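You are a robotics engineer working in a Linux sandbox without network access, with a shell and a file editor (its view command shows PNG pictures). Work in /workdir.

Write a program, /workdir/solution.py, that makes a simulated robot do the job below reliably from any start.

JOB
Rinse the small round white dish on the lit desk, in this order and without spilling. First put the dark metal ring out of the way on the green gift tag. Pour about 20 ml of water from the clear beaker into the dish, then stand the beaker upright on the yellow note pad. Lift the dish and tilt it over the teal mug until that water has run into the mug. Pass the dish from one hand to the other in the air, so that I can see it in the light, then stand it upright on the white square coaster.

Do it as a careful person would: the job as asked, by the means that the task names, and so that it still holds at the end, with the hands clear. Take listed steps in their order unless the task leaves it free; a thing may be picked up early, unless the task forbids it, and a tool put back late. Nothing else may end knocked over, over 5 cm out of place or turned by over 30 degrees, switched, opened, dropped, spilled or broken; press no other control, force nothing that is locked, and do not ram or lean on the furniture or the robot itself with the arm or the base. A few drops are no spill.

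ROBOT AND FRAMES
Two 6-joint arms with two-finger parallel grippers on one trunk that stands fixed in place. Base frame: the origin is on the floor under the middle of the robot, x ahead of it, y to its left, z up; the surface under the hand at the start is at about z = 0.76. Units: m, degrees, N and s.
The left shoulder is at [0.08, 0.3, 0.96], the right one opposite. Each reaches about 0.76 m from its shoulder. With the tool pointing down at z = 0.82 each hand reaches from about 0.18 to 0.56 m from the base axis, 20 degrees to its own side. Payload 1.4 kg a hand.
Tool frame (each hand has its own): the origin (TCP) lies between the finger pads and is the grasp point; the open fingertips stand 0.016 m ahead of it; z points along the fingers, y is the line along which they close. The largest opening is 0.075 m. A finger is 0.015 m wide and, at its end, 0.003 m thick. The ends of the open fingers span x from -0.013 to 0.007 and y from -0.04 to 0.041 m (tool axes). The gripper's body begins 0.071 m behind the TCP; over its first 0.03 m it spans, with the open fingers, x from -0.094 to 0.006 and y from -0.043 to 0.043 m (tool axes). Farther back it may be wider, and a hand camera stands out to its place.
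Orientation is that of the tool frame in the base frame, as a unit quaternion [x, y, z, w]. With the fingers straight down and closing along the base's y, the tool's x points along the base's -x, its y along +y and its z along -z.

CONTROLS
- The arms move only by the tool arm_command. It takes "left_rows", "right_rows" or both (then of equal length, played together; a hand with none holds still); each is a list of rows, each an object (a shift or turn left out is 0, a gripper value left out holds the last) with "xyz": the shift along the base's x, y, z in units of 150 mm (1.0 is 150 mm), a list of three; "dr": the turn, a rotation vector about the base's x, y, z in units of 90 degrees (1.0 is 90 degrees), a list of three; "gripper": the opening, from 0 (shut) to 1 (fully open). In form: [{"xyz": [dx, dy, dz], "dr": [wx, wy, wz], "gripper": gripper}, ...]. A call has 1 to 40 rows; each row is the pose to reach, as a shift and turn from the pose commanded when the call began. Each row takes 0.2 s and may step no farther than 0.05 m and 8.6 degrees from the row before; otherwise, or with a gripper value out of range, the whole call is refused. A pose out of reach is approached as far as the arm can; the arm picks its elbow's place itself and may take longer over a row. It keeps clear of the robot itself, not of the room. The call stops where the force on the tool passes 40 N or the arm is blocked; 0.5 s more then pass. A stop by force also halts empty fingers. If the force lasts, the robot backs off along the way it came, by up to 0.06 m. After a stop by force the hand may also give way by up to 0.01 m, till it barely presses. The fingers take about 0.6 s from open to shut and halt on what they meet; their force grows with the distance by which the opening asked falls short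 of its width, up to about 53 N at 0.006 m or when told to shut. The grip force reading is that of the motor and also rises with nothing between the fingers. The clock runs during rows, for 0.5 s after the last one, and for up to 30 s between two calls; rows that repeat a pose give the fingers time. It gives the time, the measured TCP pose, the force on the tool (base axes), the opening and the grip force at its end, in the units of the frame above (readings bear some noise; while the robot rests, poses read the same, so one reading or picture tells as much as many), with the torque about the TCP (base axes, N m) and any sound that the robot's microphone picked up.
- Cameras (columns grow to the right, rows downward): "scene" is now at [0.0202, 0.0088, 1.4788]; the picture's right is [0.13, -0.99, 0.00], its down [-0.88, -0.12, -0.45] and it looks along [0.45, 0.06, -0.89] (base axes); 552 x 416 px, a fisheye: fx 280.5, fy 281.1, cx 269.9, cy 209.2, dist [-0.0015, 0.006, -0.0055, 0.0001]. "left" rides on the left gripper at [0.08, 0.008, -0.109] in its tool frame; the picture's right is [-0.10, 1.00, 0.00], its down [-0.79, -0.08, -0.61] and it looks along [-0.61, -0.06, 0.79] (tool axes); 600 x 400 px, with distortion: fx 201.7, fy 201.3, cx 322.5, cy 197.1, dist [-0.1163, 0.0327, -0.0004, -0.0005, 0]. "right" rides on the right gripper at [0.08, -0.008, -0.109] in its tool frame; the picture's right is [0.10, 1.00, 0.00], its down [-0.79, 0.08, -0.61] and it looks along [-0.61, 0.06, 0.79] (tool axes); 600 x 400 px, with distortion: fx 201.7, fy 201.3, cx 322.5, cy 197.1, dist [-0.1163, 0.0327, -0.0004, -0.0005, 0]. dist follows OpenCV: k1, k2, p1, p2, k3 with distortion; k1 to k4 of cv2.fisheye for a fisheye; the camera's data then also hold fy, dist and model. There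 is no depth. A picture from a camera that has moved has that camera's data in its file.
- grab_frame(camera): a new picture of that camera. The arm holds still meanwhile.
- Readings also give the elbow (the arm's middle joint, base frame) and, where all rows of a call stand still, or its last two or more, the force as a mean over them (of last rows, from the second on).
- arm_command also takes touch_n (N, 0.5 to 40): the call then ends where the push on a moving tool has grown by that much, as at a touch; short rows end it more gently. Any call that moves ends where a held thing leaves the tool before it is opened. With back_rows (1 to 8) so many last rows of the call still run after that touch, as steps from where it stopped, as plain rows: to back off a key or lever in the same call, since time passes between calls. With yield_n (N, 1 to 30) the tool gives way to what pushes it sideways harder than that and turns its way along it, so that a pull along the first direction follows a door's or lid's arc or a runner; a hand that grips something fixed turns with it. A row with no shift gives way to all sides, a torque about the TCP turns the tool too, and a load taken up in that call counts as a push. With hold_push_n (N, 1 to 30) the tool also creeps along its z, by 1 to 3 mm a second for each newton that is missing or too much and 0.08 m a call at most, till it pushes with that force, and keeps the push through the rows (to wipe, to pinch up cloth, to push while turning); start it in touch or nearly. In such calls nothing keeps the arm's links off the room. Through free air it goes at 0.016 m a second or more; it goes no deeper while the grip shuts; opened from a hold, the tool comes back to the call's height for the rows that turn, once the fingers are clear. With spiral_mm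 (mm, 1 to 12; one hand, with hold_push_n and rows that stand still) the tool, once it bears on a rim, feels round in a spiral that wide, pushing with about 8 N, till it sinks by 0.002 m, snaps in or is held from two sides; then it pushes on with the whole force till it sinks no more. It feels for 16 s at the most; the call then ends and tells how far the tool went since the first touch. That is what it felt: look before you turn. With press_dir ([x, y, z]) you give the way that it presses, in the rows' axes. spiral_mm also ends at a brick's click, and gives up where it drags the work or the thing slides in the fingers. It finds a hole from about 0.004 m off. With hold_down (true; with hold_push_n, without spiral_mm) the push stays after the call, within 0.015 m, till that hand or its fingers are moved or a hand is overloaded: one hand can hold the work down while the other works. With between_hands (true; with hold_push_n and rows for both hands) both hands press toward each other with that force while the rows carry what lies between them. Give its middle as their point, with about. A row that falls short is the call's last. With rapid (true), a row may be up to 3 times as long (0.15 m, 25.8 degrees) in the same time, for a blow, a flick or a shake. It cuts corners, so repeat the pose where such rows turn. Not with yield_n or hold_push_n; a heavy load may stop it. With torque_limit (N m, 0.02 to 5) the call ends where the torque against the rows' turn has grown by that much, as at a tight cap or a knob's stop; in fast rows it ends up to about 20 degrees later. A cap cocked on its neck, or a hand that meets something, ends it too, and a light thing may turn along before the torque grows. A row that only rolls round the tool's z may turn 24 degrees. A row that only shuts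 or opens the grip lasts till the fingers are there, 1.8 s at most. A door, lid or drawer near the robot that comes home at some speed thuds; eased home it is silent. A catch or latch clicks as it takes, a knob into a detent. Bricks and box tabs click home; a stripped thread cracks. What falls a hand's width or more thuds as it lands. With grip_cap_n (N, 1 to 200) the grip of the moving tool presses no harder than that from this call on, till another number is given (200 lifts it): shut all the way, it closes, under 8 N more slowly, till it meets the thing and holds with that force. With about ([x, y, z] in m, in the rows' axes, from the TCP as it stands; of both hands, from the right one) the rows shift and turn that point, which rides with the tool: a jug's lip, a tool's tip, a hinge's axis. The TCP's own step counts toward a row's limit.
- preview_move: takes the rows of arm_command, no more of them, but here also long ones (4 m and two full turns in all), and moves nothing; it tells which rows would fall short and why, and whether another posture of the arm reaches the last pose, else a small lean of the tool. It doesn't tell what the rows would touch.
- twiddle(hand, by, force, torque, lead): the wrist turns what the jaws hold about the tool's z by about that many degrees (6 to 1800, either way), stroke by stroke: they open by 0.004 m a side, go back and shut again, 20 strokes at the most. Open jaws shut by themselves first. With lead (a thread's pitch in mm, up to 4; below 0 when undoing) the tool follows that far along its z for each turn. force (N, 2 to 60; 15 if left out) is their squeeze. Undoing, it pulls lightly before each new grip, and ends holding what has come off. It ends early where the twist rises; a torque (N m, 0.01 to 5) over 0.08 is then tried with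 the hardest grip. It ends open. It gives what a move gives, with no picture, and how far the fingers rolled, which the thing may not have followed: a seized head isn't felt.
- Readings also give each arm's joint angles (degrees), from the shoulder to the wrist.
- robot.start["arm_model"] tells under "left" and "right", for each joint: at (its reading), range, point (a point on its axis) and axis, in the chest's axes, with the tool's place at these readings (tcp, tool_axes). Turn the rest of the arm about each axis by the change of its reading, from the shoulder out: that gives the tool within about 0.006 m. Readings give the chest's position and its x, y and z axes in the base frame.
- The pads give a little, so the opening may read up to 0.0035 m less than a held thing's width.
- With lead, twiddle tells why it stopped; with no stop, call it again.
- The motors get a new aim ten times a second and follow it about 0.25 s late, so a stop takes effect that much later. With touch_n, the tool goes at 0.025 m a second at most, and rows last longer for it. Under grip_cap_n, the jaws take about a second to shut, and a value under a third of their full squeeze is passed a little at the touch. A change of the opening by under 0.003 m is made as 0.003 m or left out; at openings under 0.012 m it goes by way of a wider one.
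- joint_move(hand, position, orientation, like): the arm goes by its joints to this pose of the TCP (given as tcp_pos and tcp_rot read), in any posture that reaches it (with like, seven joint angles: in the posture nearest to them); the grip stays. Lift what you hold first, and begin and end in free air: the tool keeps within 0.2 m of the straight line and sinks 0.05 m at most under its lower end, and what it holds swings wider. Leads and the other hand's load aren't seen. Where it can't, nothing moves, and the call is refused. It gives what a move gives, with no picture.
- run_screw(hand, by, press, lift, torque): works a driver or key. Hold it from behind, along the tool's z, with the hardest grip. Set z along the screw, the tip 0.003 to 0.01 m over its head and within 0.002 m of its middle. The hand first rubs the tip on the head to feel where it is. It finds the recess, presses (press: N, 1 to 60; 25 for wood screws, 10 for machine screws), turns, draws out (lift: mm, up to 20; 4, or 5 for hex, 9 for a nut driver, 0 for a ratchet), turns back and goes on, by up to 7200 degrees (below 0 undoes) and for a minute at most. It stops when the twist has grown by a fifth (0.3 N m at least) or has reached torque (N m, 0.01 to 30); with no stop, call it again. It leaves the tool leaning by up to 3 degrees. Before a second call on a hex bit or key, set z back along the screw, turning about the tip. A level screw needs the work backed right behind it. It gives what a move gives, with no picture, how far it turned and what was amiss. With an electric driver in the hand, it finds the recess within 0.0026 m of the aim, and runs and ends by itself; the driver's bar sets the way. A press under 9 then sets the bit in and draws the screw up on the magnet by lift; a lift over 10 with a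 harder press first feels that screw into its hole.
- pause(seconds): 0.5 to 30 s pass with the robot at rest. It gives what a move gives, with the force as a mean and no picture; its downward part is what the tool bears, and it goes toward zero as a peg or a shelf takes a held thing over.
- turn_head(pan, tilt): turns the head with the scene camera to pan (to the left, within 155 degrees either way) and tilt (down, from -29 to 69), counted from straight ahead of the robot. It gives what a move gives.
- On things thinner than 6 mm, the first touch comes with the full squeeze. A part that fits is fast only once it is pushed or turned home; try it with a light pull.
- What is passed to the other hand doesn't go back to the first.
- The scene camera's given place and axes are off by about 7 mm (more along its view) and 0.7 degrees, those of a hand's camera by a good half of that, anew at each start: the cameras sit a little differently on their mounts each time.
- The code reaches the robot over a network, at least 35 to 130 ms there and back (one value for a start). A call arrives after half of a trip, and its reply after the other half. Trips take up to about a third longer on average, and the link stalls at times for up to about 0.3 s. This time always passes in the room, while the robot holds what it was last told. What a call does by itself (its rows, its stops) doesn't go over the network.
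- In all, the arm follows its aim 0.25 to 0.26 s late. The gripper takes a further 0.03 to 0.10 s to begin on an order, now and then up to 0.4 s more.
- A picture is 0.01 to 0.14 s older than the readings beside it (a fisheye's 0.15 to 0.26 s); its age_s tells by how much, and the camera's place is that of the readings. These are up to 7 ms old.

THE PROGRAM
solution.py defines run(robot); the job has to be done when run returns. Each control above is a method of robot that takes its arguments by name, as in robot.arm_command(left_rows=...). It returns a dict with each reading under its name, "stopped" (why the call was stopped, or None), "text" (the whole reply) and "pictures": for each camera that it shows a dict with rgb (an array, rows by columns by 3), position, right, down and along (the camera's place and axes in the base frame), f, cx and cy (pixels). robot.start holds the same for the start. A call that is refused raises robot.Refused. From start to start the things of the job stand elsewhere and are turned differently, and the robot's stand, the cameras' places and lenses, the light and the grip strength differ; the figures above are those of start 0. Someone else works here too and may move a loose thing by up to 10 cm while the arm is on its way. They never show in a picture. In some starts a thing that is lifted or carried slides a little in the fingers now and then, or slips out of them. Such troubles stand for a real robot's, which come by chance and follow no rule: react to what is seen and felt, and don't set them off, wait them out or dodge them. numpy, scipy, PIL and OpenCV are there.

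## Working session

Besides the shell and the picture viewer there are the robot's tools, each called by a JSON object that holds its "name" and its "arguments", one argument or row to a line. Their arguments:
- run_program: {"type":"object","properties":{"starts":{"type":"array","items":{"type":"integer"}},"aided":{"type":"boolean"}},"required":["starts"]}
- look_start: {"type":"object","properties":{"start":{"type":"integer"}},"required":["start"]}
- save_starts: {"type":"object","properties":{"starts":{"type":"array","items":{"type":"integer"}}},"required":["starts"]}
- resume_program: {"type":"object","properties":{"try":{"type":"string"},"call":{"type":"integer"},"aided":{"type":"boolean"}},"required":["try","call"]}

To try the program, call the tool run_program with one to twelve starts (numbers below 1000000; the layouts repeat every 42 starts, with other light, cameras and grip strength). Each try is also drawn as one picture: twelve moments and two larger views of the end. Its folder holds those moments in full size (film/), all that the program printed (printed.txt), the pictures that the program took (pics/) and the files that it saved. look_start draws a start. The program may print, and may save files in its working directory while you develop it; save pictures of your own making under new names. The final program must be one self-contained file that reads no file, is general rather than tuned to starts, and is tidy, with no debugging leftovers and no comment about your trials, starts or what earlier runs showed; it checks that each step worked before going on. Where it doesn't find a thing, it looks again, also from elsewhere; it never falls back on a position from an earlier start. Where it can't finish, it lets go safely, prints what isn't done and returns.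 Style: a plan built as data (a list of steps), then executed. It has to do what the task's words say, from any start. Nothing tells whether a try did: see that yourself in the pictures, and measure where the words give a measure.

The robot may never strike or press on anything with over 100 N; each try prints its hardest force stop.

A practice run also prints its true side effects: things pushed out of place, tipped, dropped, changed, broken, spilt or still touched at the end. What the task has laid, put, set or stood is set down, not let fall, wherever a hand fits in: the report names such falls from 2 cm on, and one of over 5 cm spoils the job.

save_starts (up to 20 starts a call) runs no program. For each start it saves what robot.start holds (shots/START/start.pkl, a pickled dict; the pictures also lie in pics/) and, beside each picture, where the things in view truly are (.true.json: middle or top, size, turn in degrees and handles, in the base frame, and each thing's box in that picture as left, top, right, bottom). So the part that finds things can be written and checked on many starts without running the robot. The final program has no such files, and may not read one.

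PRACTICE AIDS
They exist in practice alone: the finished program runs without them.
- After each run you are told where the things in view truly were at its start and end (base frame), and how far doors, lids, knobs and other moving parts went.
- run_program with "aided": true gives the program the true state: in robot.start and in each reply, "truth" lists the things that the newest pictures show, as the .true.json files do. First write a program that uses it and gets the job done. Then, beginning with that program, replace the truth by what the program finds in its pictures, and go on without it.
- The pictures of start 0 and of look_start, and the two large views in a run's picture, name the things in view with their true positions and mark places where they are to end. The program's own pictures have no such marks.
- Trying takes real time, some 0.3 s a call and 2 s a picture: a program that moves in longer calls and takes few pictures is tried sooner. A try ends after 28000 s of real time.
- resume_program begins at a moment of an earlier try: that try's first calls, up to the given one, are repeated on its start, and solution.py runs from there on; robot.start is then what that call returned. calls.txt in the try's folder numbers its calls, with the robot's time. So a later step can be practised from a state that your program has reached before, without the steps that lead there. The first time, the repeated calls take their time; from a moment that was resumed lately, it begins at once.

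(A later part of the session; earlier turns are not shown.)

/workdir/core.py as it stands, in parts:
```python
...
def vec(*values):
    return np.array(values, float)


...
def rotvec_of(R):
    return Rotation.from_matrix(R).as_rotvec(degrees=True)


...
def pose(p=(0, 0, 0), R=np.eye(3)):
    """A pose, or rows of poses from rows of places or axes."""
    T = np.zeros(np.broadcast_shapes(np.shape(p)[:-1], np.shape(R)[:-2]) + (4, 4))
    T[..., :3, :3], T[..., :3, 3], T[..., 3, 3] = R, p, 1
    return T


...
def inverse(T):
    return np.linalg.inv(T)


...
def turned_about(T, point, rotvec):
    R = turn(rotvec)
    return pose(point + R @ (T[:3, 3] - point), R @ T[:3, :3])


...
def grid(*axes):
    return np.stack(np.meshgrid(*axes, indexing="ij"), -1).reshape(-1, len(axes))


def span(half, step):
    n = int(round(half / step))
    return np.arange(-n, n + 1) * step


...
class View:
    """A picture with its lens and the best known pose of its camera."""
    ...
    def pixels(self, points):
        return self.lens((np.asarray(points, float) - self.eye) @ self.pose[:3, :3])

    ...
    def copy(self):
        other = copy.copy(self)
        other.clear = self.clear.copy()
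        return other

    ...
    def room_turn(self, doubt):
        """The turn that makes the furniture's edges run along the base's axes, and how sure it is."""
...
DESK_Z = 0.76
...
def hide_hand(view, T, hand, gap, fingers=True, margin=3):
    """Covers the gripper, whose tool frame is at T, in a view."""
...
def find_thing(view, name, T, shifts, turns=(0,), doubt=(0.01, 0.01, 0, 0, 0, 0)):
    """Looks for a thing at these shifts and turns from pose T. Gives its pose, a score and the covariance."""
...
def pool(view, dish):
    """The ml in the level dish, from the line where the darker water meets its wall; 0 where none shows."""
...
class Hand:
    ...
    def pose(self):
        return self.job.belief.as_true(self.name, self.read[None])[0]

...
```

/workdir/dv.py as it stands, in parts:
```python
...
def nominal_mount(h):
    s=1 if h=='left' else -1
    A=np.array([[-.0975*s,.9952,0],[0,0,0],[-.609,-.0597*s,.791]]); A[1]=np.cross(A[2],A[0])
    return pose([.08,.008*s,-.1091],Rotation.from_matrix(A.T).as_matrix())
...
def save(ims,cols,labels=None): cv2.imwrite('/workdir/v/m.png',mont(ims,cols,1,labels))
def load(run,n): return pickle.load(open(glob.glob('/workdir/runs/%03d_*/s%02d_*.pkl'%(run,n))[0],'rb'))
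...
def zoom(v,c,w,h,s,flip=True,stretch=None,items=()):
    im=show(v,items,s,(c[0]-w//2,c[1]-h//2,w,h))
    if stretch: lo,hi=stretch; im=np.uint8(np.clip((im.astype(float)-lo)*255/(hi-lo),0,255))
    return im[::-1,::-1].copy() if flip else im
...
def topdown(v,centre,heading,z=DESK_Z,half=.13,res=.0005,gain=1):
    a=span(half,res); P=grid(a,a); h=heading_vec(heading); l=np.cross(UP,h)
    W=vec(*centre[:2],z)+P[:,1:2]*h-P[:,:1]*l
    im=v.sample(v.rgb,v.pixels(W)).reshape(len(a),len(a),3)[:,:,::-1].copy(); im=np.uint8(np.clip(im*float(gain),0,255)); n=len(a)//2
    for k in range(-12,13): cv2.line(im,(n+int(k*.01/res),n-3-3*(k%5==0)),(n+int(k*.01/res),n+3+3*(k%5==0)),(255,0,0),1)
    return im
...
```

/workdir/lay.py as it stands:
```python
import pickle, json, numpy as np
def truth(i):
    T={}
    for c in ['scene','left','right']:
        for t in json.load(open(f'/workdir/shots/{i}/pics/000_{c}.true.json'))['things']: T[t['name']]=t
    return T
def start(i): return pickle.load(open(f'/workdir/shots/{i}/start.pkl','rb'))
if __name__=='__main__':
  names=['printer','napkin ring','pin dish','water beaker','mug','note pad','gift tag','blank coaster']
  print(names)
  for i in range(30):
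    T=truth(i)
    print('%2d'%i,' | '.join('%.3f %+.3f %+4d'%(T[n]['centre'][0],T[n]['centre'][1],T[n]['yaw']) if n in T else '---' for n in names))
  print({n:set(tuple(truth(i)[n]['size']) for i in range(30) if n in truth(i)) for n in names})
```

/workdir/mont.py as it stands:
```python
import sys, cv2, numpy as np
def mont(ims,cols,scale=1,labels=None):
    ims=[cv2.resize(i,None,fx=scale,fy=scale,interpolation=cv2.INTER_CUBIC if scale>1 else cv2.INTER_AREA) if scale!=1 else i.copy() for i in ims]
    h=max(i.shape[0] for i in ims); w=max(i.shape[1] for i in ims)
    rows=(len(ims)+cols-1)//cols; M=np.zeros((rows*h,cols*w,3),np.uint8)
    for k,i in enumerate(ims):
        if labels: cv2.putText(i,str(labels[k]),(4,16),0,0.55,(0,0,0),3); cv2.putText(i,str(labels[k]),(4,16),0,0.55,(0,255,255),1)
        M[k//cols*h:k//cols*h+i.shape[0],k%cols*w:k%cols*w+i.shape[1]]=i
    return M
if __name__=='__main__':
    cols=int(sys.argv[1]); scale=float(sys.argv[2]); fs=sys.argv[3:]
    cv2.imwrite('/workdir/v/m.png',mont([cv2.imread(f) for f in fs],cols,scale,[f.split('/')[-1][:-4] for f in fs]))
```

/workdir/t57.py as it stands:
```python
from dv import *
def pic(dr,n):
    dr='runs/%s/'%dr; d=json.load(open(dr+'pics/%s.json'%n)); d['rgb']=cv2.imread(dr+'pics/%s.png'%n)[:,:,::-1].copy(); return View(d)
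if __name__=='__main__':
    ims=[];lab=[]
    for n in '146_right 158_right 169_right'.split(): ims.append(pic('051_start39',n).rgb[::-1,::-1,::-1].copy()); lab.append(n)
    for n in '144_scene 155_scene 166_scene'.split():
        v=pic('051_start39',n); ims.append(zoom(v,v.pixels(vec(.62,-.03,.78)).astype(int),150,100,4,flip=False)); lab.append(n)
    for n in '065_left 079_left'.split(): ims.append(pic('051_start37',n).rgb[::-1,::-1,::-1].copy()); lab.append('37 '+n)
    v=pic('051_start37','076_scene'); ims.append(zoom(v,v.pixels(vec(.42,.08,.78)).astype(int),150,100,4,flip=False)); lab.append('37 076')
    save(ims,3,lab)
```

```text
truly, at the end (base frame, m): napkin ring middle [0.694, 0.128, 0.77], turned -48.0 degrees; gift tag middle [0.699, 0.128, 0.761], turned -168.0 degrees; water beaker middle [0.568, 0.164, 0.827], turned -104.0 degrees; pin dish middle [0.682, -0.013, 0.777], turned 156.0 degrees; note pad middle [0.565, 0.165, 0.766], turned -90.0 degrees; mug middle [0.477, -0.115, 0.807], turned 60.0 degrees; blank coaster middle [0.679, -0.014, 0.762], turned 77.0 degrees; stapler head middle [0.518, -0.54, 0.808], turned to -0.0 degrees (shut 0.0, open 12.0); bookplate middle [0.55, -0.4, 0.761], turned -94.0 degrees; stapler middle [0.52, -0.54, 0.78], turned -90.0 degrees; copy paper stack middle [0.587, 0.36, 0.776], turned -90.0 degrees; hole punch lever middle [0.537, -0.67, 0.883], turned to -0.0 degrees (shut 0.0, open 32.0); printer test page button middle [0.68, 0.465, 0.912], slid to -0.0 (shut 0.0, open 0.002); printer power button middle [0.68, 0.495, 0.912], slid to -0.0 (shut 0.0, open 0.002); hole punch ram middle [0.56, -0.67, 0.797], slid to -0.0 (shut 0.0, open 0.016); hole punch middle [0.55, -0.67, 0.791], turned -90.0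 degrees
truly, parts that move: stapler head turns from 0 (shut) to 12 (open) degrees: -0 at the start, -0 to -0 on the way, -0 at the end; desk light switch slides from 0 (shut) to 12 (open) mm: 12 at the start, 12 to 12 on the way, 12 at the end; desk top drawer slides from 0 (shut) to 368 (open) mm: 0 at the start, 0 to 0 on the way, 0 at the end; printer test page button slides from 0 (shut) to 2 (open) mm: -0 at the start, -0 to -0 on the way, -0 at the end; printer power button slides from 0 (shut) to 2 (open) mm: -0 at the start, -0 to -0 on the way, -0 at the end; hole punch lever turns from 0 (shut) to 32 (open) degrees: -0 at the start, -0 to -0 on the way, -0 at the end; desk middle drawer slides from 0 (shut) to 368 (open) mm: 0 at the start, 0 to 0 on the way, 0 at the end; hole punch ram slides from 0 (shut) to 16 (open) mm: -0 at the start, -0 to -0 on the way, -0 at the end
The job is done.

start 271828: the program ran to its end; ended at 248 s after 134 calls; force stops 0; side effects: none; picture: runs/053_start271828/film.png
truly, at the start (base frame, m): napkin ring middle [0.47, 0.03, 0.773], turned -90.0 degrees; gift tag middle [0.687, 0.092, 0.761], turned 17.0 degrees; water beaker middle [0.47, 0.17, 0.815], turned -90.0 degrees; pin dish middle [0.47, 0.03, 0.773], turned -90.0 degrees; note pad middle [0.588, 0.129, 0.766], turned 81.0 degrees; mug middle [0.456, -0.156, 0.807], turned -85.0 degrees; blank coaster middle [0.665, -0.042, 0.762], turned -171.0 degrees; bookplate middle [0.55, -0.4, 0.761], turned -94.0 degrees; copy paper stack middle [0.587, 0.36, 0.776], turned -90.0 degrees; stapler head middle [0.518, -0.54, 0.808], turned to -0.0 degrees (shut 0.0, open 12.0); desk light switch middle [0.638, -0.158, 0.866],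 slid to 0.012 (shut 0.0, open 0.012); stapler middle [0.52, -0.54, 0.78], turned -90.0 degrees; desk top drawer middle [0.597, 0.223, 0.663], slid to 0.0 (shut 0.0, open 0.368); printer test page button middle [0.68, 0.465, 0.912], slid to -0.0 (shut 0.0, open 0.002); printer power button middle [0.68, 0.495, 0.912], slid to -0.0 (shut 0.0, open 0.002); printer middle [0.661, 0.36, 0.834], turned -90.0 degrees
truly, at the end (base frame, m): napkin ring middle [0.691, 0.09, 0.77], turned -98.0 degrees; gift tag middle [0.687, 0.092, 0.761], turned 17.0 degrees; water beaker middle [0.59, 0.129, 0.827], turned -105.0 degrees; pin dish middle [0.67, -0.046, 0.777], turned 160.0 degrees; note pad middle [0.588, 0.129, 0.766], turned 81.0 degrees; mug middle [0.496, -0.12, 0.807], turned -85.0 degrees; blank coaster middle [0.665, -0.042, 0.762], turned -171.0 degrees; stapler head middle [0.518, -0.54, 0.808], turned to -0.0 degrees (shut 0.0, open 12.0); bookplate middle [0.55, -0.4, 0.761], turned -94.0 degrees; stapler middle [0.52, -0.54, 0.78], turned -90.0 degrees; copy paper stack middle [0.587, 0.36, 0.776], turned -90.0 degrees; hole punch lever middle [0.537, -0.67, 0.883], turned to -0.0 degrees (shut 0.0, open 32.0); printer test page button middle [0.68, 0.465, 0.912], slid to -0.0 (shut 0.0, open 0.002); printer power button middle [0.68, 0.495, 0.912], slid to -0.0 (shut 0.0, open 0.002); hole punch ram middle [0.56, -0.67, 0.797], slid to -0.0 (shut 0.0, open 0.016); hole punch middle [0.55, -0.67, 0.791], turned -90.0 degrees
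truly, parts that move: stapler head turns from 0 (shut) to 12 (open) degrees: -0 at the start, -0 to -0 on the way, -0 at the end; desk light switch slides from 0 (shut) to 12 (open) mm: 12 at the start, 12 to 12 on the way, 12 at the end; desk top drawer slides from 0 (shut) to 368 (open) mm: 0 at the start, 0 to 0 on the way, 0 at the end; printer test page button slides from 0 (shut) to 2 (open) mm: -0 at the start, -0 to -0 on the way, -0 at the end; printer power button slides from 0 (shut) to 2 (open) mm: -0 at the start, -0 to -0 on the way, -0 at the end; hole punch lever turns from 0 (shut) to 32 (open) degrees: -0 at the start, -0 to -0 on the way, -0 at the end; desk middle drawer slides from 0 (shut) to 368 (open) mm: 0 at the start, 0 to 0 on the way, 0 at the end; hole punch ram slides from 0 (shut) to 16 (open) mm: -0 at the start, -0 to -0 on the way, -0 at the end
The job is done.

start 999331: the program ran to its end; ended at 256 s after 140 calls; force stops 0; side effects: none; picture: runs/053_start999331/film.png
truly, at the start (base frame, m): napkin ring middle [0.42, 0.03, 0.773], turned -90.0 degrees; gift tag middle [0.663, 0.099, 0.761], turned -13.0 degrees; water beaker middle [0.397, 0.131, 0.815], turned 9.0 degrees; pin dish middle [0.42, 0.03, 0.773], turned -90.0 degrees; note pad middle [0.517, 0.11, 0.766], turned 98.0 degrees; mug middle [0.479, -0.11, 0.807], turned -10.0 degrees; blank coaster middle [0.629, -0.019, 0.762], turned 155.0 degrees; copy paper stack middle [0.537, 0.36, 0.776], turned -90.0 degrees; bookplate middle [0.5, -0.4, 0.761], turned -94.0 degrees; desk light switch middle [0.588, -0.158, 0.866], slid to 0.012 (shut 0.0, open 0.012); stapler head middle [0.468, -0.54, 0.808], turned to -0.0 degrees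 (shut 0.0, open 12.0); stapler middle [0.47, -0.54, 0.78], turned -90.0 degrees; desk top drawer middle [0.547, 0.223, 0.663], slid to 0.0 (shut 0.0, open 0.368); printer test page button middle [0.63, 0.465, 0.912], slid to -0.0 (shut 0.0, open 0.002); printer power button middle [0.63, 0.495, 0.912], slid to -0.0 (shut 0.0, open 0.002); printer middle [0.611, 0.36, 0.834], turned -90.0 degrees
truly, at the end (base frame, m): napkin ring middle [0.667, 0.09, 0.77], turned -138.0 degrees; gift tag middle [0.663, 0.099, 0.761], turned -13.0 degrees; water beaker middle [0.518, 0.11, 0.827], turned 45.0 degrees; pin dish middle [0.633, -0.017, 0.777], turned 179.0 degrees; note pad middle [0.517, 0.11, 0.766], turned 98.0 degrees; mug middle [0.479, -0.11, 0.807], turned -10.0 degrees; blank coaster middle [0.629, -0.019, 0.762], turned 155.0 degrees; stapler head middle [0.468, -0.54, 0.808], turned to -0.0 degrees (shut 0.0, open 12.0); bookplate middle [0.5, -0.4, 0.761], turned -94.0 degrees; stapler middle [0.47, -0.54, 0.78], turned -90.0 degrees; copy paper stack middle [0.537, 0.36, 0.776], turned -90.0 degrees; hole punch lever middle [0.487, -0.67, 0.883], turned to -0.0 degrees (shut 0.0, open 32.0); printer test page button middle [0.63, 0.465, 0.912], slid to -0.0 (shut 0.0, open 0.002); printer power button middle [0.63, 0.495, 0.912], slid to -0.0 (shut 0.0, open 0.002); hole punch ram middle [0.51, -0.67, 0.797], slid to -0.0 (shut 0.0, open 0.016); hole punch middle [0.5, -0.67, 0.791], turned -90.0 degrees
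truly, parts that move: desk light switch slides from 0 (shut) to 12 (open) mm: 12 at the start, 12 to 12 on the way, 12 at the end; stapler head turns from 0 (shut) to 12 (open) degrees: -0 at the start, -0 to -0 on the way, -0 at the end; desk top drawer slides from 0 (shut) to 368 (open) mm: 0 at the start, 0 to 0 on the way, 0 at the end; printer test page button slides from 0 (shut) to 2 (open) mm: -0 at the start, -0 to -0 on the way, -0 at the end; printer power button slides from 0 (shut) to 2 (open) mm: -0 at the start, -0 to -0 on the way, -0 at the end; hole punch lever turns from 0 (shut) to 32 (open) degrees: -0 at the start, -0 to -0 on the way, -0 at the end; hole punch ram slides from 0 (shut) to 16 (open) mm: -0 at the start, -0 to -0 on the way, -0 at the end; desk middle drawer slides from 0 (shut) to 368 (open) mm: 0 at the start, 0 to 0 on the way, 0 at the end
The job is done.

start 60221: the program ran to its end; ended at 248 s after 134 calls; force stops 0; side effects: none; picture: runs/053_start60221/film.png
truly, at the start (base frame, m): napkin ring middle [0.52, -0.02, 0.773], turned -90.0 degrees; gift tag middle [0.64, 0.035, 0.761], turned -90.0 degrees; water beaker middle [0.518, 0.093, 0.815], turned 179.0 degrees; pin dish middle [0.52, -0.02, 0.773], turned -90.0 degrees; note pad middle [0.615, 0.115, 0.766], turned -90.0 degrees; mug middle [0.521, -0.15, 0.807], turned 24.0 degrees; blank coaster middle [0.683, -0.061, 0.762], turned 83.0 degrees; copy paper stack middle [0.637, 0.31, 0.776], turned -90.0 degrees; desk light switch middle [0.688, -0.208, 0.866], slid to 0.012 (shut 0.0, open 0.012); stapler head middle [0.568, -0.59, 0.808], turned to -0.0 degrees (shut 0.0, open 12.0); folded glasses middle [0.53, 0.61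, 0.781], turned -140.0 degrees; desk top drawer middle [0.647, 0.173, 0.663], slid to 0.0 (shut 0.0, open 0.368); stapler middle [0.57, -0.59, 0.78], turned -90.0 degrees; printer power button middle [0.73, 0.445, 0.912], slid to -0.0 (shut 0.0, open 0.002); computer power button middle [0.588, 0.65, 0.874], slid to -0.0 (shut 0.0, open 0.002); printer middle [0.711, 0.31, 0.834], turned -90.0 degrees
truly, at the end (base frame, m): napkin ring middle [0.643, 0.03, 0.77], turned -60.0 degrees; gift tag middle [0.64, 0.035, 0.761], turned -90.0 degrees; water beaker middle [0.621, 0.115, 0.827], turned -166.0 degrees; pin dish middle [0.685, -0.061, 0.777], turned -178.0 degrees; note pad middle [0.615, 0.115, 0.766], turned -90.0 degrees; mug middle [0.521, -0.15, 0.807], turned 24.0 degrees; blank coaster middle [0.683, -0.061, 0.762], turned 83.0 degrees; bookplate middle [0.6, -0.45, 0.761], turned -94.0 degrees; stapler head middle [0.568, -0.59, 0.808], turned to -0.0 degrees (shut 0.0, open 12.0); folded glasses middle [0.53, 0.61, 0.781], turned -140.0 degrees; copy paper stack middle [0.637, 0.31, 0.776], turned -90.0 degrees; stapler middle [0.57, -0.59, 0.78], turned -90.0 degrees; desk light switch middle [0.688, -0.208, 0.866], slid to 0.012 (shut 0.0, open 0.012)
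truly, parts that move: desk light switch slides from 0 (shut) to 12 (open) mm: 12 at the start, 12 to 12 on the way, 12 at the end; stapler head turns from 0 (shut) to 12 (open) degrees: -0 at the start, -0 to -0 on the way, -0 at the end; desk top drawer slides from 0 (shut) to 368 (open) mm: 0 at the start, 0 to 0 on the way, 0 at the end; printer power button slides from 0 (shut) to 2 (open) mm: -0 at the start, -0 to -0 on the way, -0 at the end; computer power button slides from 0 (shut) to 2 (open) mm: -0 at the start, -0 to -0 on the way, -0 at the end; desk middle drawer slides from 0 (shut) to 368 (open) mm: 0 at the start, 0 to 0 on the way, 0 at the end; printer test page button slides from 0 (shut) to 2 (open) mm: -0 at the start, -0 to -0 on the way, -0 at the end; printer toner lid turns from 0 (shut) to 80 (open) degrees: -0 at the start, -0 to -0 on the way, -0 at the end
The job is done.

start 141421: the program ran to its end; ended at 245 s after 133 calls; force stops 0; side effects: none; picture: runs/053_start141421/film.png
truly, at the start (base frame, m): napkin ring middle [0.42, 0.03, 0.773], turned -90.0 degrees; gift tag middle [0.66, 0.087, 0.761], turned -87.0 degrees; water beaker middle [0.42, 0.17, 0.815], turned -90.0 degrees; pin dish middle [0.42, 0.03, 0.773], turned -90.0 degrees; note pad middle [0.546, 0.097, 0.766], turned 92.0 degrees; mug middle [0.447, -0.12, 0.807], turned 90.0 degrees; blank coaster middle [0.615, -0.105, 0.762], turned 13.0 degrees; bookplate middle [0.5, -0.4, 0.761], turned -94.0 degrees; copy paper stack middle [0.537, 0.36, 0.776], turned -90.0 degrees; desk light switch middle [0.588, -0.158, 0.866], slid to 0.012 (shut 0.0, open 0.012); stapler head middle [0.468, -0.54, 0.808], turned to -0.0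 degrees (shut 0.0, open 12.0); stapler middle [0.47, -0.54, 0.78], turned -90.0 degrees; desk top drawer middle [0.547, 0.223, 0.663], slid to 0.0 (shut 0.0, open 0.368); printer test page button middle [0.63, 0.465, 0.912], slid to -0.0 (shut 0.0, open 0.002); printer power button middle [0.63, 0.495, 0.912], slid to -0.0 (shut 0.0, open 0.002); printer middle [0.611, 0.36, 0.834], turned -90.0 degrees
truly, at the end (base frame, m): napkin ring middle [0.661, 0.086, 0.77], turned -89.0 degrees; gift tag middle [0.66, 0.087, 0.761], turned -87.0 degrees; water beaker middle [0.55, 0.094, 0.827], turned -64.0 degrees; pin dish middle [0.617, -0.106, 0.777], turned 150.0 degrees; note pad middle [0.546, 0.097, 0.766], turned 92.0 degrees; mug middle [0.447, -0.12, 0.807], turned 90.0 degrees; blank coaster middle [0.615, -0.105, 0.762], turned 13.0 degrees; stapler head middle [0.468, -0.54, 0.808], turned to -0.0 degrees (shut 0.0, open 12.0); bookplate middle [0.5, -0.4, 0.761], turned -94.0 degrees; copy paper stack middle [0.537, 0.36, 0.776], turned -90.0 degrees; stapler middle [0.47, -0.54, 0.78], turned -90.0 degrees; printer test page button middle [0.63, 0.465, 0.912], slid to -0.0 (shut 0.0, open 0.002); hole punch lever middle [0.487, -0.67, 0.883], turned to -0.0 degrees (shut 0.0, open 32.0); printer power button middle [0.63, 0.495, 0.912], slid to -0.0 (shut 0.0, open 0.002); desk light switch middle [0.588, -0.158, 0.866], slid to 0.012 (shut 0.0, open 0.012); hole punch ram middle [0.51, -0.67, 0.797], slid to -0.0 (shut 0.0, open 0.016)
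truly, parts that move: desk light switch slides from 0 (shut) to 12 (open) mm: 12 at the start, 12 to 12 on the way, 12 at the end; stapler head turns from 0 (shut) to 12 (open) degrees: -0 at the start, -0 to -0 on the way, -0 at the end; desk top drawer slides from 0 (shut) to 368 (open) mm: 0 at the start, 0 to 0 on the way, 0 at the end; printer test page button slides from 0 (shut) to 2 (open) mm: -0 at the start, -0 to -0 on the way, -0 at the end; printer power button slides from 0 (shut) to 2 (open) mm: -0 at the start, -0 to -0 on the way, -0 at the end; hole punch lever turns from 0 (shut) to 32 (open) degrees: -0 at the start, -0 to -0 on the way, -0 at the end; hole punch ram slides from 0 (shut) to 16 (open) mm: -0 at the start, -0 to -0 on the way, -0 at the end; desk middle drawer slides from 0 (shut) to 368 (open) mm: 0 at the start, 0 to 0 on the way, 0 at the end
The job is done.

start 866025: the program ran to its end; ended at 239 s after 130 calls; force stops 0; side effects: none; picture: runs/053_start866025/film.png
truly, at the start (base frame, m): napkin ring middle [0.42, -0.02, 0.773], turned -90.0 degrees; gift tag middle [0.545, -0.009, 0.761], turned 120.0 degrees; water beaker middle [0.409, 0.076, 0.815], turned -8.0 degrees; pin dish middle [0.42, -0.02, 0.773], turned -90.0 degrees; note pad middle [0.532, 0.088, 0.766], turned 81.0 degrees; mug middle [0.515, -0.155, 0.807], turned -146.0 degrees; blank coaster middle [0.657, -0.031, 0.762], turned 174.0 degrees; copy paper stack middle [0.537, 0.31, 0.776], turned -90.0 degrees; desk light switch middle [0.588, -0.208, 0.866], slid to 0.012 (shut 0.0, open 0.012); bookplate middle [0.5, -0.45, 0.761], turned -94.0 degrees; printer power button middle [0.63, 0.445, 0.912], slid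 to -0.0 (shut 0.0, open 0.002); desk top drawer middle [0.547, 0.173, 0.663], slid to 0.0 (shut 0.0, open 0.368); printer middle [0.611, 0.31, 0.834], turned -90.0 degrees; stapler head middle [0.468, -0.59, 0.808], turned to -0.0 degrees (shut 0.0, open 12.0); stapler middle [0.47, -0.59, 0.78], turned -90.0 degrees; folded glasses middle [0.43, 0.61, 0.781], turned -140.0 degrees
truly, at the end (base frame, m): napkin ring middle [0.548, -0.007, 0.77], turned -127.0 degrees; gift tag middle [0.545, -0.009, 0.761], turned 120.0 degrees; water beaker middle [0.536, 0.089, 0.827], turned 27.0 degrees; pin dish middle [0.659, -0.028, 0.777], turned -172.0 degrees; note pad middle [0.532, 0.088, 0.766], turned 81.0 degrees; mug middle [0.515, -0.155, 0.807], turned -146.0 degrees; blank coaster middle [0.657, -0.031, 0.762], turned 174.0 degrees; bookplate middle [0.5, -0.45, 0.761], turned -94.0 degrees; copy paper stack middle [0.537, 0.31, 0.776], turned -90.0 degrees; stapler head middle [0.468, -0.59, 0.808], turned to -0.0 degrees (shut 0.0, open 12.0); stapler middle [0.47, -0.59, 0.78], turned -90.0 degrees; printer test page button middle [0.63, 0.415, 0.912], slid to -0.0 (shut 0.0, open 0.002); printer power button middle [0.63, 0.445, 0.912], slid to -0.0 (shut 0.0, open 0.002); hole punch lever middle [0.487, -0.72, 0.883], turned to -0.0 degrees (shut 0.0, open 32.0); printer middle [0.611, 0.31, 0.834], turned -90.0 degrees; hole punch ram middle [0.51, -0.72, 0.797], slid to -0.0 (shut 0.0, open 0.016)
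truly, parts that move: desk light switch slides from 0 (shut) to 12 (open) mm: 12 at the start, 12 to 12 on the way, 12 at the end; printer power button slides from 0 (shut) to 2 (open) mm: -0 at the start, -0 to -0 on the way, -0 at the end; desk top drawer slides from 0 (shut) to 368 (open) mm: 0 at the start, 0 to 0 on the way, 0 at the end; stapler head turns from 0 (shut) to 12 (open) degrees: -0 at the start, -0 to -0 on the way, -0 at the end; hole punch lever turns from 0 (shut) to 32 (open) degrees: -0 at the start, -0 to -0 on the way, -0 at the end; hole punch ram slides from 0 (shut) to 16 (open) mm: -0 at the start, -0 to -0 on the way, -0 at the end; desk middle drawer slides from 0 (shut) to 368 (open) mm: 0 at the start, 0 to 0 on the way, 0 at the end; printer test page button slides from 0 (shut) to 2 (open) mm: -0 at the start, -0 to -0 on the way, -0 at the end
The job is done.

start 57721: the program ran to its end; ended at 238 s after 132 calls; force stops 0; side effects: none; picture: runs/053_start57721/film.png
truly, at the start (base frame, m): napkin ring middle [0.42, 0.03, 0.773], turned -90.0 degrees; gift tag middle [0.673, 0.07, 0.761], turned -71.0 degrees; water beaker middle [0.42, 0.17, 0.815], turned -90.0 degrees; pin dish middle [0.42, 0.03, 0.773], turned -90.0 degrees; note pad middle [0.515, 0.165, 0.766], turned -90.0 degrees; mug middle [0.473, -0.153, 0.807], turned 177.0 degrees; blank coaster middle [0.624, -0.059, 0.762], turned 179.0 degrees; copy paper stack middle [0.537, 0.36, 0.776], turned -90.0 degrees; bookplate middle [0.5, -0.4, 0.761], turned -94.0 degrees; desk light switch middle [0.588, -0.158, 0.866], slid to 0.012 (shut 0.0, open 0.012); stapler head middle [0.468, -0.54, 0.808], turned to -0.0 degrees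 (shut 0.0, open 12.0); stapler middle [0.47, -0.54, 0.78], turned -90.0 degrees; desk top drawer middle [0.547, 0.223, 0.663], slid to 0.0 (shut 0.0, open 0.368); printer test page button middle [0.63, 0.465, 0.912], slid to -0.0 (shut 0.0, open 0.002); printer power button middle [0.63, 0.495, 0.912], slid to -0.0 (shut 0.0, open 0.002); printer middle [0.611, 0.36, 0.834], turned -90.0 degrees
truly, at the end (base frame, m): napkin ring middle [0.678, 0.069, 0.77], turned -71.0 degrees; gift tag middle [0.673, 0.07, 0.761], turned -71.0 degrees; water beaker middle [0.516, 0.166, 0.827], turned -55.0 degrees; pin dish middle [0.627, -0.06, 0.777], turned 4.0 degrees; note pad middle [0.515, 0.165, 0.766], turned -90.0 degrees; mug middle [0.473, -0.153, 0.807], turned 177.0 degrees; blank coaster middle [0.624, -0.059, 0.762], turned 179.0 degrees; stapler head middle [0.468, -0.54, 0.808], turned to -0.0 degrees (shut 0.0, open 12.0); bookplate middle [0.5, -0.4, 0.761], turned -94.0 degrees; copy paper stack middle [0.537, 0.36, 0.776], turned -90.0 degrees; stapler middle [0.47, -0.54, 0.78], turned -90.0 degrees; printer test page button middle [0.63, 0.465, 0.912], slid to -0.0 (shut 0.0, open 0.002); printer power button middle [0.63, 0.495, 0.912], slid to -0.0 (shut 0.0, open 0.002); hole punch lever middle [0.487, -0.67, 0.883], turned to -0.0 degrees (shut 0.0, open 32.0); desk light switch middle [0.588, -0.158, 0.866], slid to 0.012 (shut 0.0, open 0.012); hole punch ram middle [0.51, -0.67, 0.797], slid to -0.0 (shut 0.0, open 0.016)
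truly, parts that move: desk light switch slides from 0 (shut) to 12 (open) mm: 12 at the start, 12 to 12 on the way, 12 at the end; stapler head turns from 0 (shut) to 12 (open) degrees: -0 at the start, -0 to -0 on the way, -0 at the end; desk top drawer slides from 0 (shut) to 368 (open) mm: 0 at the start, 0 to 0 on the way, 0 at the end; printer test page button slides from 0 (shut) to 2 (open) mm: -0 at the start, -0 to -0 on the way, -0 at the end; printer power button slides from 0 (shut) to 2 (open) mm: -0 at the start, -0 to -0 on the way, -0 at the end; hole punch lever turns from 0 (shut) to 32 (open) degrees: -0 at the start, -0 to -0 on the way, -0 at the end; hole punch ram slides from 0 (shut) to 16 (open) mm: -0 at the start, -0 to -0 on the way, -0 at the end; desk middle drawer slides from 0 (shut) to 368 (open) mm: 0 at the start, 0 to 0 on the way, 0 at the end
The job is done.

start 693147: the program ran to its end; ended at 226 s after 128 calls; force stops 0; side effects: none; picture: runs/053_start693147/film.png
truly, at the start (base frame, m): napkin ring middle [0.47, 0.03, 0.773], turned -90.0 degrees; gift tag middle [0.59, 0.085, 0.761], turned -90.0 degrees; water beaker middle [0.47, 0.17, 0.815], turned -90.0 degrees; pin dish middle [0.47, 0.03, 0.773], turned -90.0 degrees; note pad middle [0.565, 0.165, 0.766], turned -90.0 degrees; mug middle [0.495, -0.131, 0.807], turned -100.0 degrees; blank coaster middle [0.63, -0.007, 0.762], turned 75.0 degrees; bookplate middle [0.55, -0.4, 0.761], turned -94.0 degrees; copy paper stack middle [0.587, 0.36, 0.776], turned -90.0 degrees; stapler head middle [0.518, -0.54, 0.808], turned to -0.0 degrees (shut 0.0, open 12.0); desk light switch middle [0.638, -0.158, 0.866], slid to 0.012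 (shut 0.0, open 0.012); stapler middle [0.52, -0.54, 0.78], turned -90.0 degrees; desk top drawer middle [0.597, 0.223, 0.663], slid to 0.0 (shut 0.0, open 0.368); printer test page button middle [0.68, 0.465, 0.912], slid to -0.0 (shut 0.0, open 0.002); printer power button middle [0.68, 0.495, 0.912], slid to -0.0 (shut 0.0, open 0.002); printer middle [0.661, 0.36, 0.834], turned -90.0 degrees
truly, at the end (base frame, m): napkin ring middle [0.594, 0.075, 0.77], turned -67.0 degrees; gift tag middle [0.59, 0.085, 0.761], turned -90.0 degrees; water beaker middle [0.567, 0.166, 0.827], turned -97.0 degrees; pin dish middle [0.63, -0.008, 0.777], turned 176.0 degrees; note pad middle [0.565, 0.165, 0.766], turned -90.0 degrees; mug middle [0.495, -0.131, 0.807], turned -100.0 degrees; blank coaster middle [0.63, -0.007, 0.762], turned 75.0 degrees; stapler head middle [0.518, -0.54, 0.808], turned to -0.0 degrees (shut 0.0, open 12.0); bookplate middle [0.55, -0.4, 0.761], turned -94.0 degrees; stapler middle [0.52, -0.54, 0.78], turned -90.0 degrees; copy paper stack middle [0.587, 0.36, 0.776], turned -90.0 degrees; hole punch lever middle [0.537, -0.67, 0.883], turned to -0.0 degrees (shut 0.0, open 32.0); printer test page button middle [0.68, 0.465, 0.912], slid to -0.0 (shut 0.0, open 0.002); printer power button middle [0.68, 0.495, 0.912], slid to -0.0 (shut 0.0, open 0.002); hole punch ram middle [0.56, -0.67, 0.797], slid to -0.0 (shut 0.0, open 0.016); hole punch middle [0.55, -0.67, 0.791], turned -90.0 degrees
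truly, parts that move: stapler head turns from 0 (shut) to 12 (open) degrees: -0 at the start, -0 to -0 on the way, -0 at the end; desk light switch slides from 0 (shut) to 12 (open) mm: 12 at the start, 12 to 12 on the way, 12 at the end; desk top drawer slides from 0 (shut) to 368 (open) mm: 0 at the start, 0 to 0 on the way, 0 at the end; printer test page button slides from 0 (shut) to 2 (open) mm: -0 at the start, -0 to -0 on the way, -0 at the end; printer power button slides from 0 (shut) to 2 (open) mm: -0 at the start, -0 to -0 on the way, -0 at the end; hole punch lever turns from 0 (shut) to 32 (open) degrees: -0 at the start, -0 to -0 on the way, -0 at the end; desk middle drawer slides from 0 (shut) to 368 (open) mm: 0 at the start, 0 to 0 on the way, 0 at the end; hole punch ram slides from 0 (shut) to 16 (open) mm: -0 at the start, -0 to -0 on the way, -0 at the end
The job is done.

start 420013: the program ran to its end; ended at 234 s after 130 calls; force stops 0; side effects: none; picture: runs/053_start420013/film.png
truly, at the start (base frame, m): napkin ring middle [0.42, 0.03, 0.773], turned -90.0 degrees; gift tag middle [0.673, 0.07, 0.761], turned -71.0 degrees; water beaker middle [0.42, 0.17, 0.815], turned -90.0 degrees; pin dish middle [0.42, 0.03, 0.773], turned -90.0 degrees; note pad middle [0.515, 0.165, 0.766], turned -90.0 degrees; mug middle [0.473, -0.153, 0.807], turned 177.0 degrees; blank coaster middle [0.624, -0.059, 0.762], turned 179.0 degrees; bookplate middle [0.5, -0.4, 0.761], turned -94.0 degrees; copy paper stack middle [0.537, 0.36, 0.776], turned -90.0 degrees; desk light switch middle [0.588, -0.158, 0.866], slid to 0.012 (shut 0.0, open 0.012); stapler head middle [0.468, -0.54, 0.808], turned to -0.0 degrees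 (shut 0.0, open 12.0); stapler middle [0.47, -0.54, 0.78], turned -90.0 degrees; desk top drawer middle [0.547, 0.223, 0.663], slid to 0.0 (shut 0.0, open 0.368); printer test page button middle [0.63, 0.465, 0.912], slid to -0.0 (shut 0.0, open 0.002); printer power button middle [0.63, 0.495, 0.912], slid to -0.0 (shut 0.0, open 0.002); printer middle [0.611, 0.36, 0.834], turned -90.0 degrees
truly, at the end (base frame, m): napkin ring middle [0.676, 0.07, 0.77], turned -67.0 degrees; gift tag middle [0.673, 0.07, 0.761], turned -71.0 degrees; water beaker middle [0.516, 0.165, 0.827], turned -51.0 degrees; pin dish middle [0.625, -0.062, 0.777], turned 5.0 degrees; note pad middle [0.515, 0.165, 0.766], turned -90.0 degrees; mug middle [0.473, -0.153, 0.807], turned 177.0 degrees; blank coaster middle [0.624, -0.059, 0.762], turned 179.0 degrees; stapler head middle [0.468, -0.54, 0.808], turned to -0.0 degrees (shut 0.0, open 12.0); bookplate middle [0.5, -0.4, 0.761], turned -94.0 degrees; copy paper stack middle [0.537, 0.36, 0.776], turned -90.0 degrees; stapler middle [0.47, -0.54, 0.78], turned -90.0 degrees; printer test page button middle [0.63, 0.465, 0.912], slid to -0.0 (shut 0.0, open 0.002); printer power button middle [0.63, 0.495, 0.912], slid to -0.0 (shut 0.0, open 0.002); hole punch lever middle [0.487, -0.67, 0.883], turned to -0.0 degrees (shut 0.0, open 32.0); desk light switch middle [0.588, -0.158, 0.866], slid to 0.012 (shut 0.0, open 0.012); hole punch ram middle [0.51, -0.67, 0.797], slid to -0.0 (shut 0.0, open 0.016)
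truly, parts that move: desk light switch slides from 0 (shut) to 12 (open) mm: 12 at the start, 12 to 12 on the way, 12 at the end; stapler head turns from 0 (shut) to 12 (open) degrees: -0 at the start, -0 to -0 on the way, -0 at the end; desk top drawer slides from 0 (shut) to 368 (open) mm: 0 at the start, 0 to 0 on the way, 0 at the end; printer test page button slides from 0 (shut) to 2 (open) mm: -0 at the start, -0 to -0 on the way, -0 at the end; printer power button slides from 0 (shut) to 2 (open) mm: -0 at the start, -0 to -0 on the way, -0 at the end; hole punch lever turns from 0 (shut) to 32 (open) degrees: -0 at the start, -0 to -0 on the way, -0 at the end; hole punch ram slides from 0 (shut) to 16 (open) mm: -0 at the start, -0 to -0 on the way, -0 at the end; desk middle drawer slides from 0 (shut) to 368 (open) mm: 0 at the start, 0 to 0 on the way, 0 at the end
The job is done.
```

```bash
cd /workdir; cat > t62.py <<'P'
"""Filled dish, emptied dish, pass and end for runs of the self-contained file; the dish's true place is given."""
from dv import *
import sys,os
core.note=lambda *a:None
def pic(dr,n):
    d=json.load(open(dr+'pics/%s.json'%n)); d['rgb']=cv2.imread(dr+'pics/%s.png'%n)[:,:,::-1].copy(); return View(d)
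ims=[];lab=[]
for a in sys.argv[1:]:
    r,st,x,y=a.split(':'); dr='runs/%03d_start%s/'%(int(r),st); D=vec(float(x),float(y),DESK_Z)
    N=sorted(f[:-4] for f in os.listdir(dr+'pics') if f.endswith('png'))[3:]
    dbl=[i for i in range(len(N)-2) if 'scene' in N[i] and 'scene' in N[i+1] and 'scene' not in N[i+2]]
    i=dbl[-1]+2; out=[]
    for k in (i,i+1):
        v=pic(dr,N[k]); h=N[k].split('_')[1]
        tool=v.pose@inverse(nominal_mount(h)); R,_=v.room_turn(4); v.pose=turned_about(v.pose,tool[:3,3],rotvec_of(R)); tool=v.pose@inverse(nominal_mount(h))
        hide_hand(v,tool,h,.036)
        f=find_thing(v,'dish',pose(D),grid(span(.033,.003),span(.033,.003),span(.016,.004)),(0,),(.008,.008,.008,0,0,0))
        out.append('%.1f ml (fit %.2f)'%(pool(v,f[0]),f[1]))
        if k==i: ims.append(cv2.resize(topdown(v,f[0][:3,3],0,half=.1,res=.0005),(300,300))); lab.append(st+' filled')
    print(st,N[i],out)
    sc=[k for k in range(i,len(N)) if 'scene' in N[k]]; w=pic(dr,N[sc[1]-1])
    ims.append(cv2.resize(w.rgb[40:340,150:450,::-1],(300,300))); lab.append('emptied')
    w=pic(dr,N[sc[2]-1]); ims.append(cv2.resize(w.rgb[::-1,::-1,::-1][:,100:500],(300,300))); lab.append('passed z=%.2f'%(w.pose@inverse(nominal_mount(N[sc[2]-1].split('_')[1])))[2,3])
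save(ims,6,lab)
P
python t62.py 53:5003:.42:.03 53:7741:.42:.03 53:12345:.47:-.02 53:31416:.47:.03 53:271828:.47:.03 53:999331:.42:.03; cp v/m.png v/m1.png
python t62.py 53:60221:.52:-.02 53:141421:.42:.03 53:866025:.42:-.02 53:57721:.42:.03 53:693147:.47:.03 53:420013:.42:.03; cp v/m.png v/m2.png; cat runs/053_*/printed.txt | sort | uniq -c
```

```text
5003 109_left ['21.7 ml (fit 1.00)', '22.2 ml (fit 0.82)']
7741 104_right ['18.5 ml (fit 1.00)', '19.0 ml (fit 0.98)']
12345 100_left ['17.5 ml (fit 1.00)', '18.0 ml (fit 0.87)']
31416 104_left ['17.0 ml (fit 0.98)', '18.5 ml (fit 0.72)']
271828 107_left ['22.2 ml (fit 1.00)', '22.2 ml (fit 0.98)']
999331 109_left ['0.0 ml (fit 1.00)', '18.0 ml (fit 0.91)']
60221 104_left ['18.5 ml (fit 1.00)', '19.0 ml (fit 0.95)']
141421 099_left ['18.0 ml (fit 1.00)', '18.5 ml (fit 0.89)']
866025 099_left ['20.1 ml (fit 1.00)', '20.1 ml (fit 0.95)']
57721 101_right ['17.0 ml (fit 1.00)', '18.0 ml (fit 0.98)']
693147 098_left ['20.1 ml (fit 1.00)', '21.1 ml (fit 1.00)']
420013 101_right ['19.5 ml (fit 0.98)', '19.5 ml (fit 0.98)']
     12 The job is done.
```

View /workdir/v/m1.png

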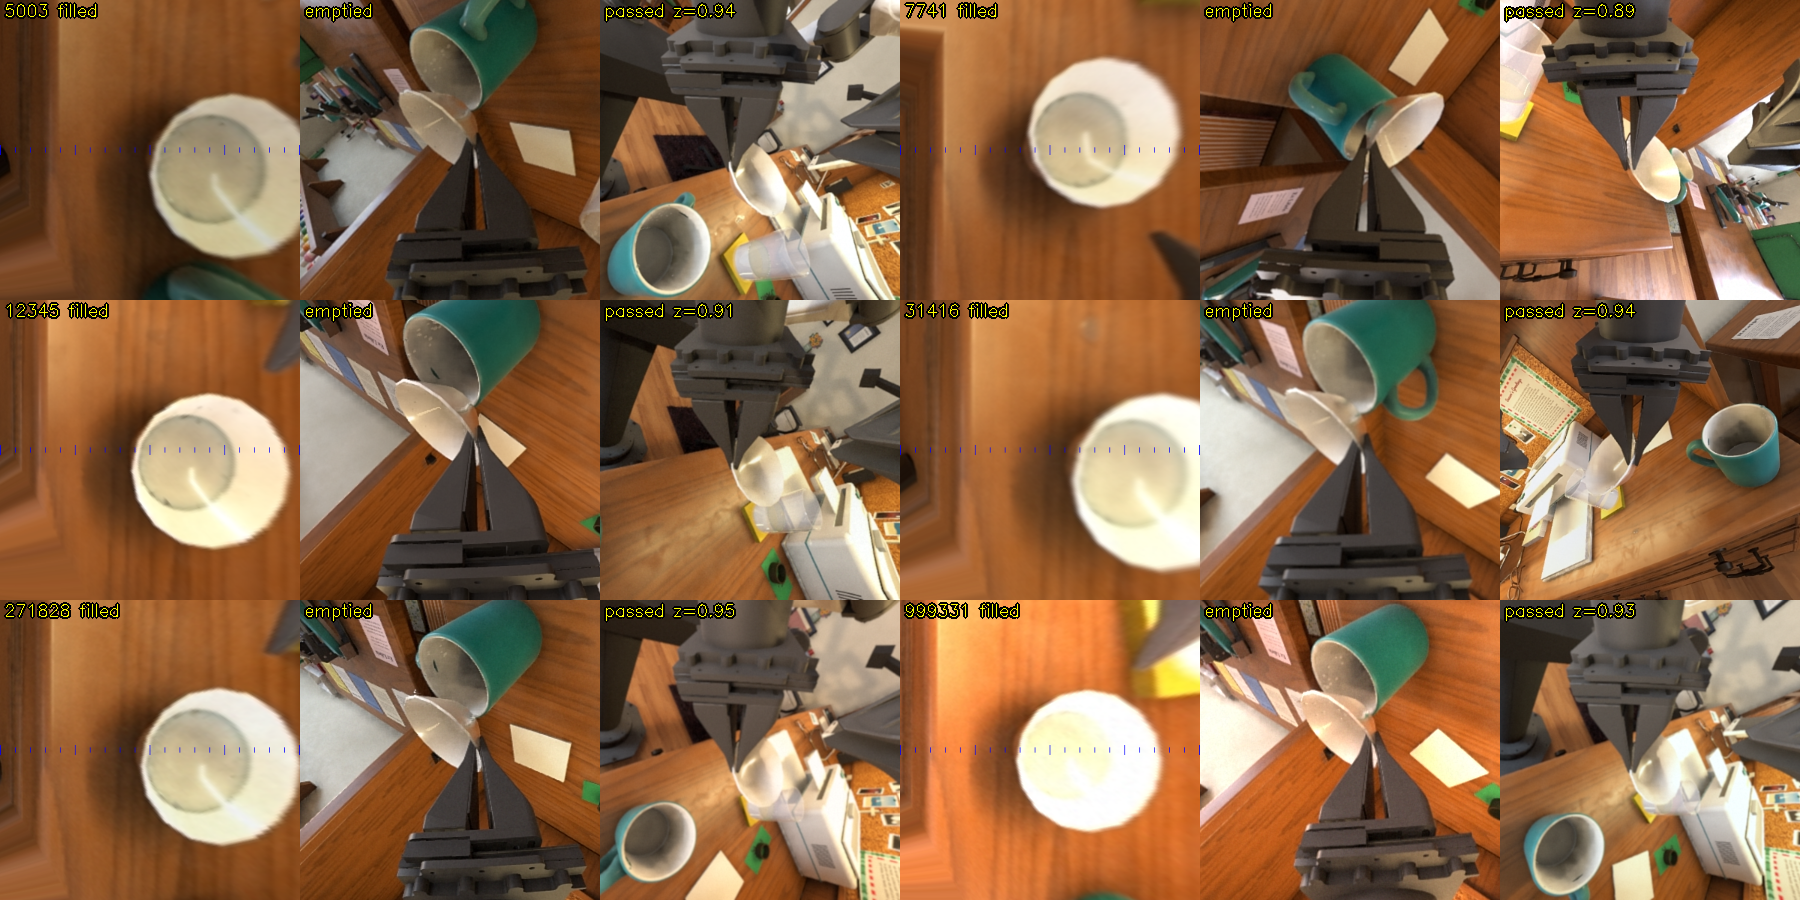

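View /workdir/v/m2.png

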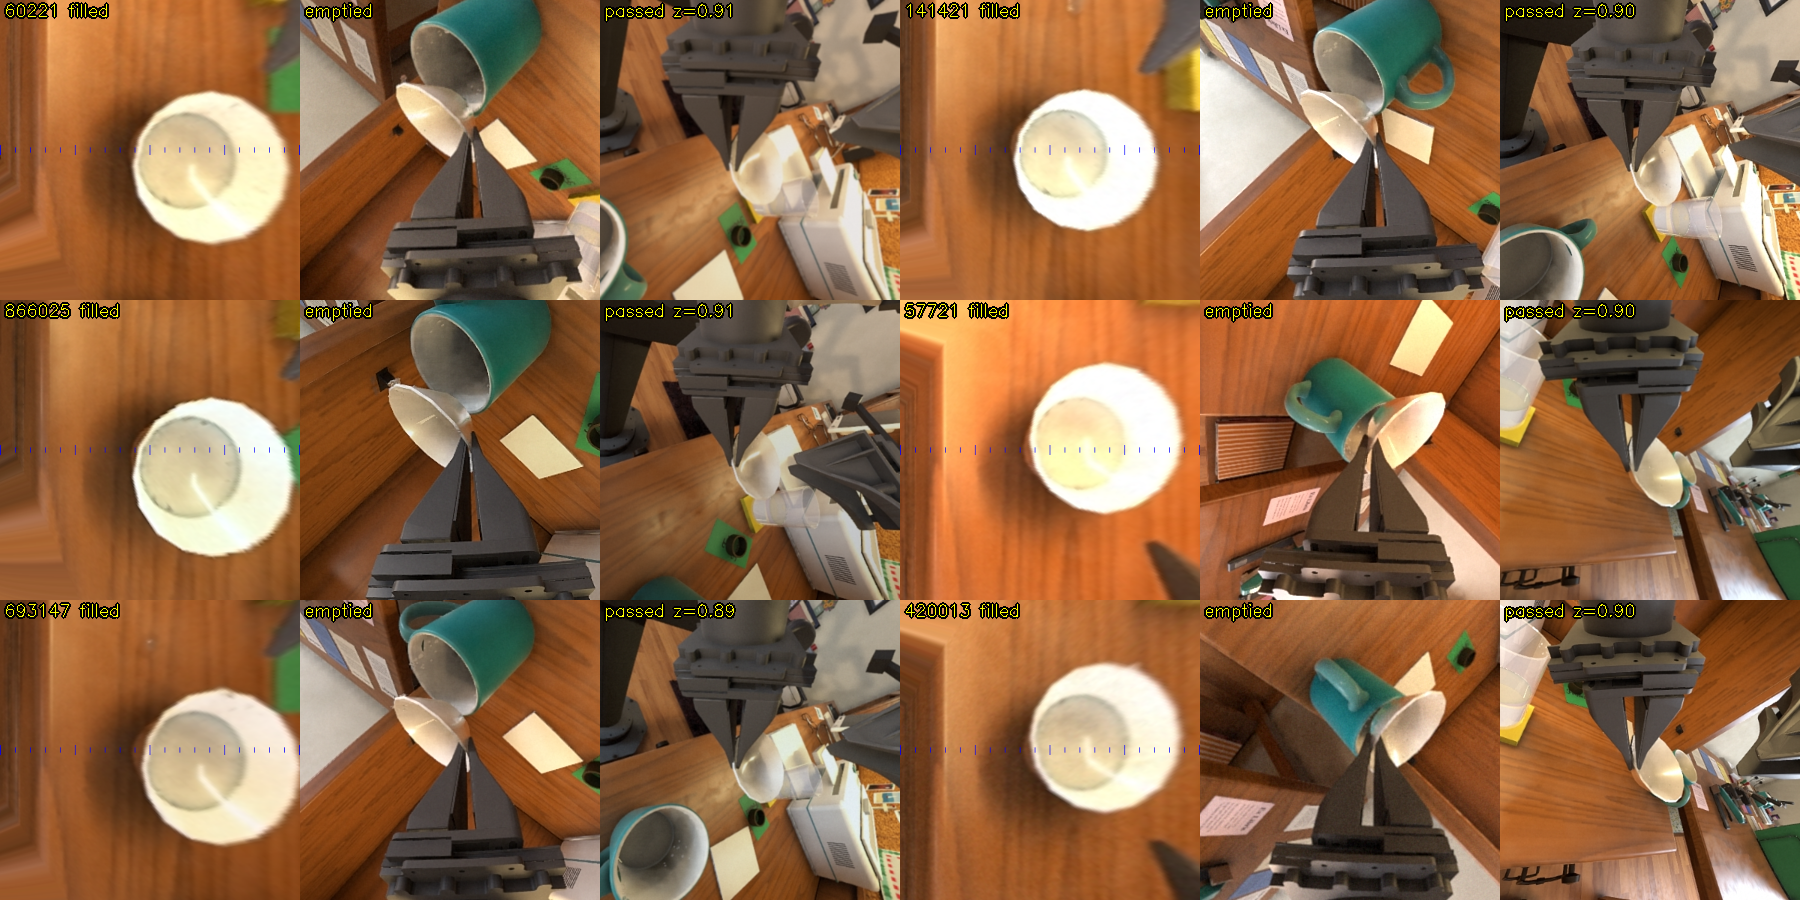

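```bash
cd /workdir; cat > t63.py <<'P'
from t57 import *
import os,sys
ims=[];lab=[]
for st in sys.argv[2:]:
    dr='%03d_start%s'%(int(sys.argv[1]),st); N=sorted(f[:-4] for f in os.listdir('runs/'+dr+'/pics') if f.endswith('scene.png'))
    w=pic(dr,N[-1]); ims.append(zoom(w,w.pixels(vec(.52,0,.78)).astype(int),150,120,3,flip=False)); lab.append(st+' end')
save(ims,4,lab)
P
python t63.py 53 5003 7741 12345 31416 271828 999331 60221 141421 866025 57721 693147 420013; cp v/m.png v/m1.png
python - <<'P'
from t57 import *
import os
ims=[];lab=[]
for st in ('5003','271828'):
    dr='053_start'+st; N=sorted(f[:-4] for f in os.listdir('runs/'+dr+'/pics') if f.endswith('scene.png'))
    for n in N[1:9]:
        w=pic(dr,n); ims.append(zoom(w,w.pixels(vec(.48,-.02,.78)).astype(int),200,130,2,flip=False)); lab.append(st+' '+n)
save(ims,4,lab)
P
cp v/m.png v/m2.png
```

```text
(no output)
```

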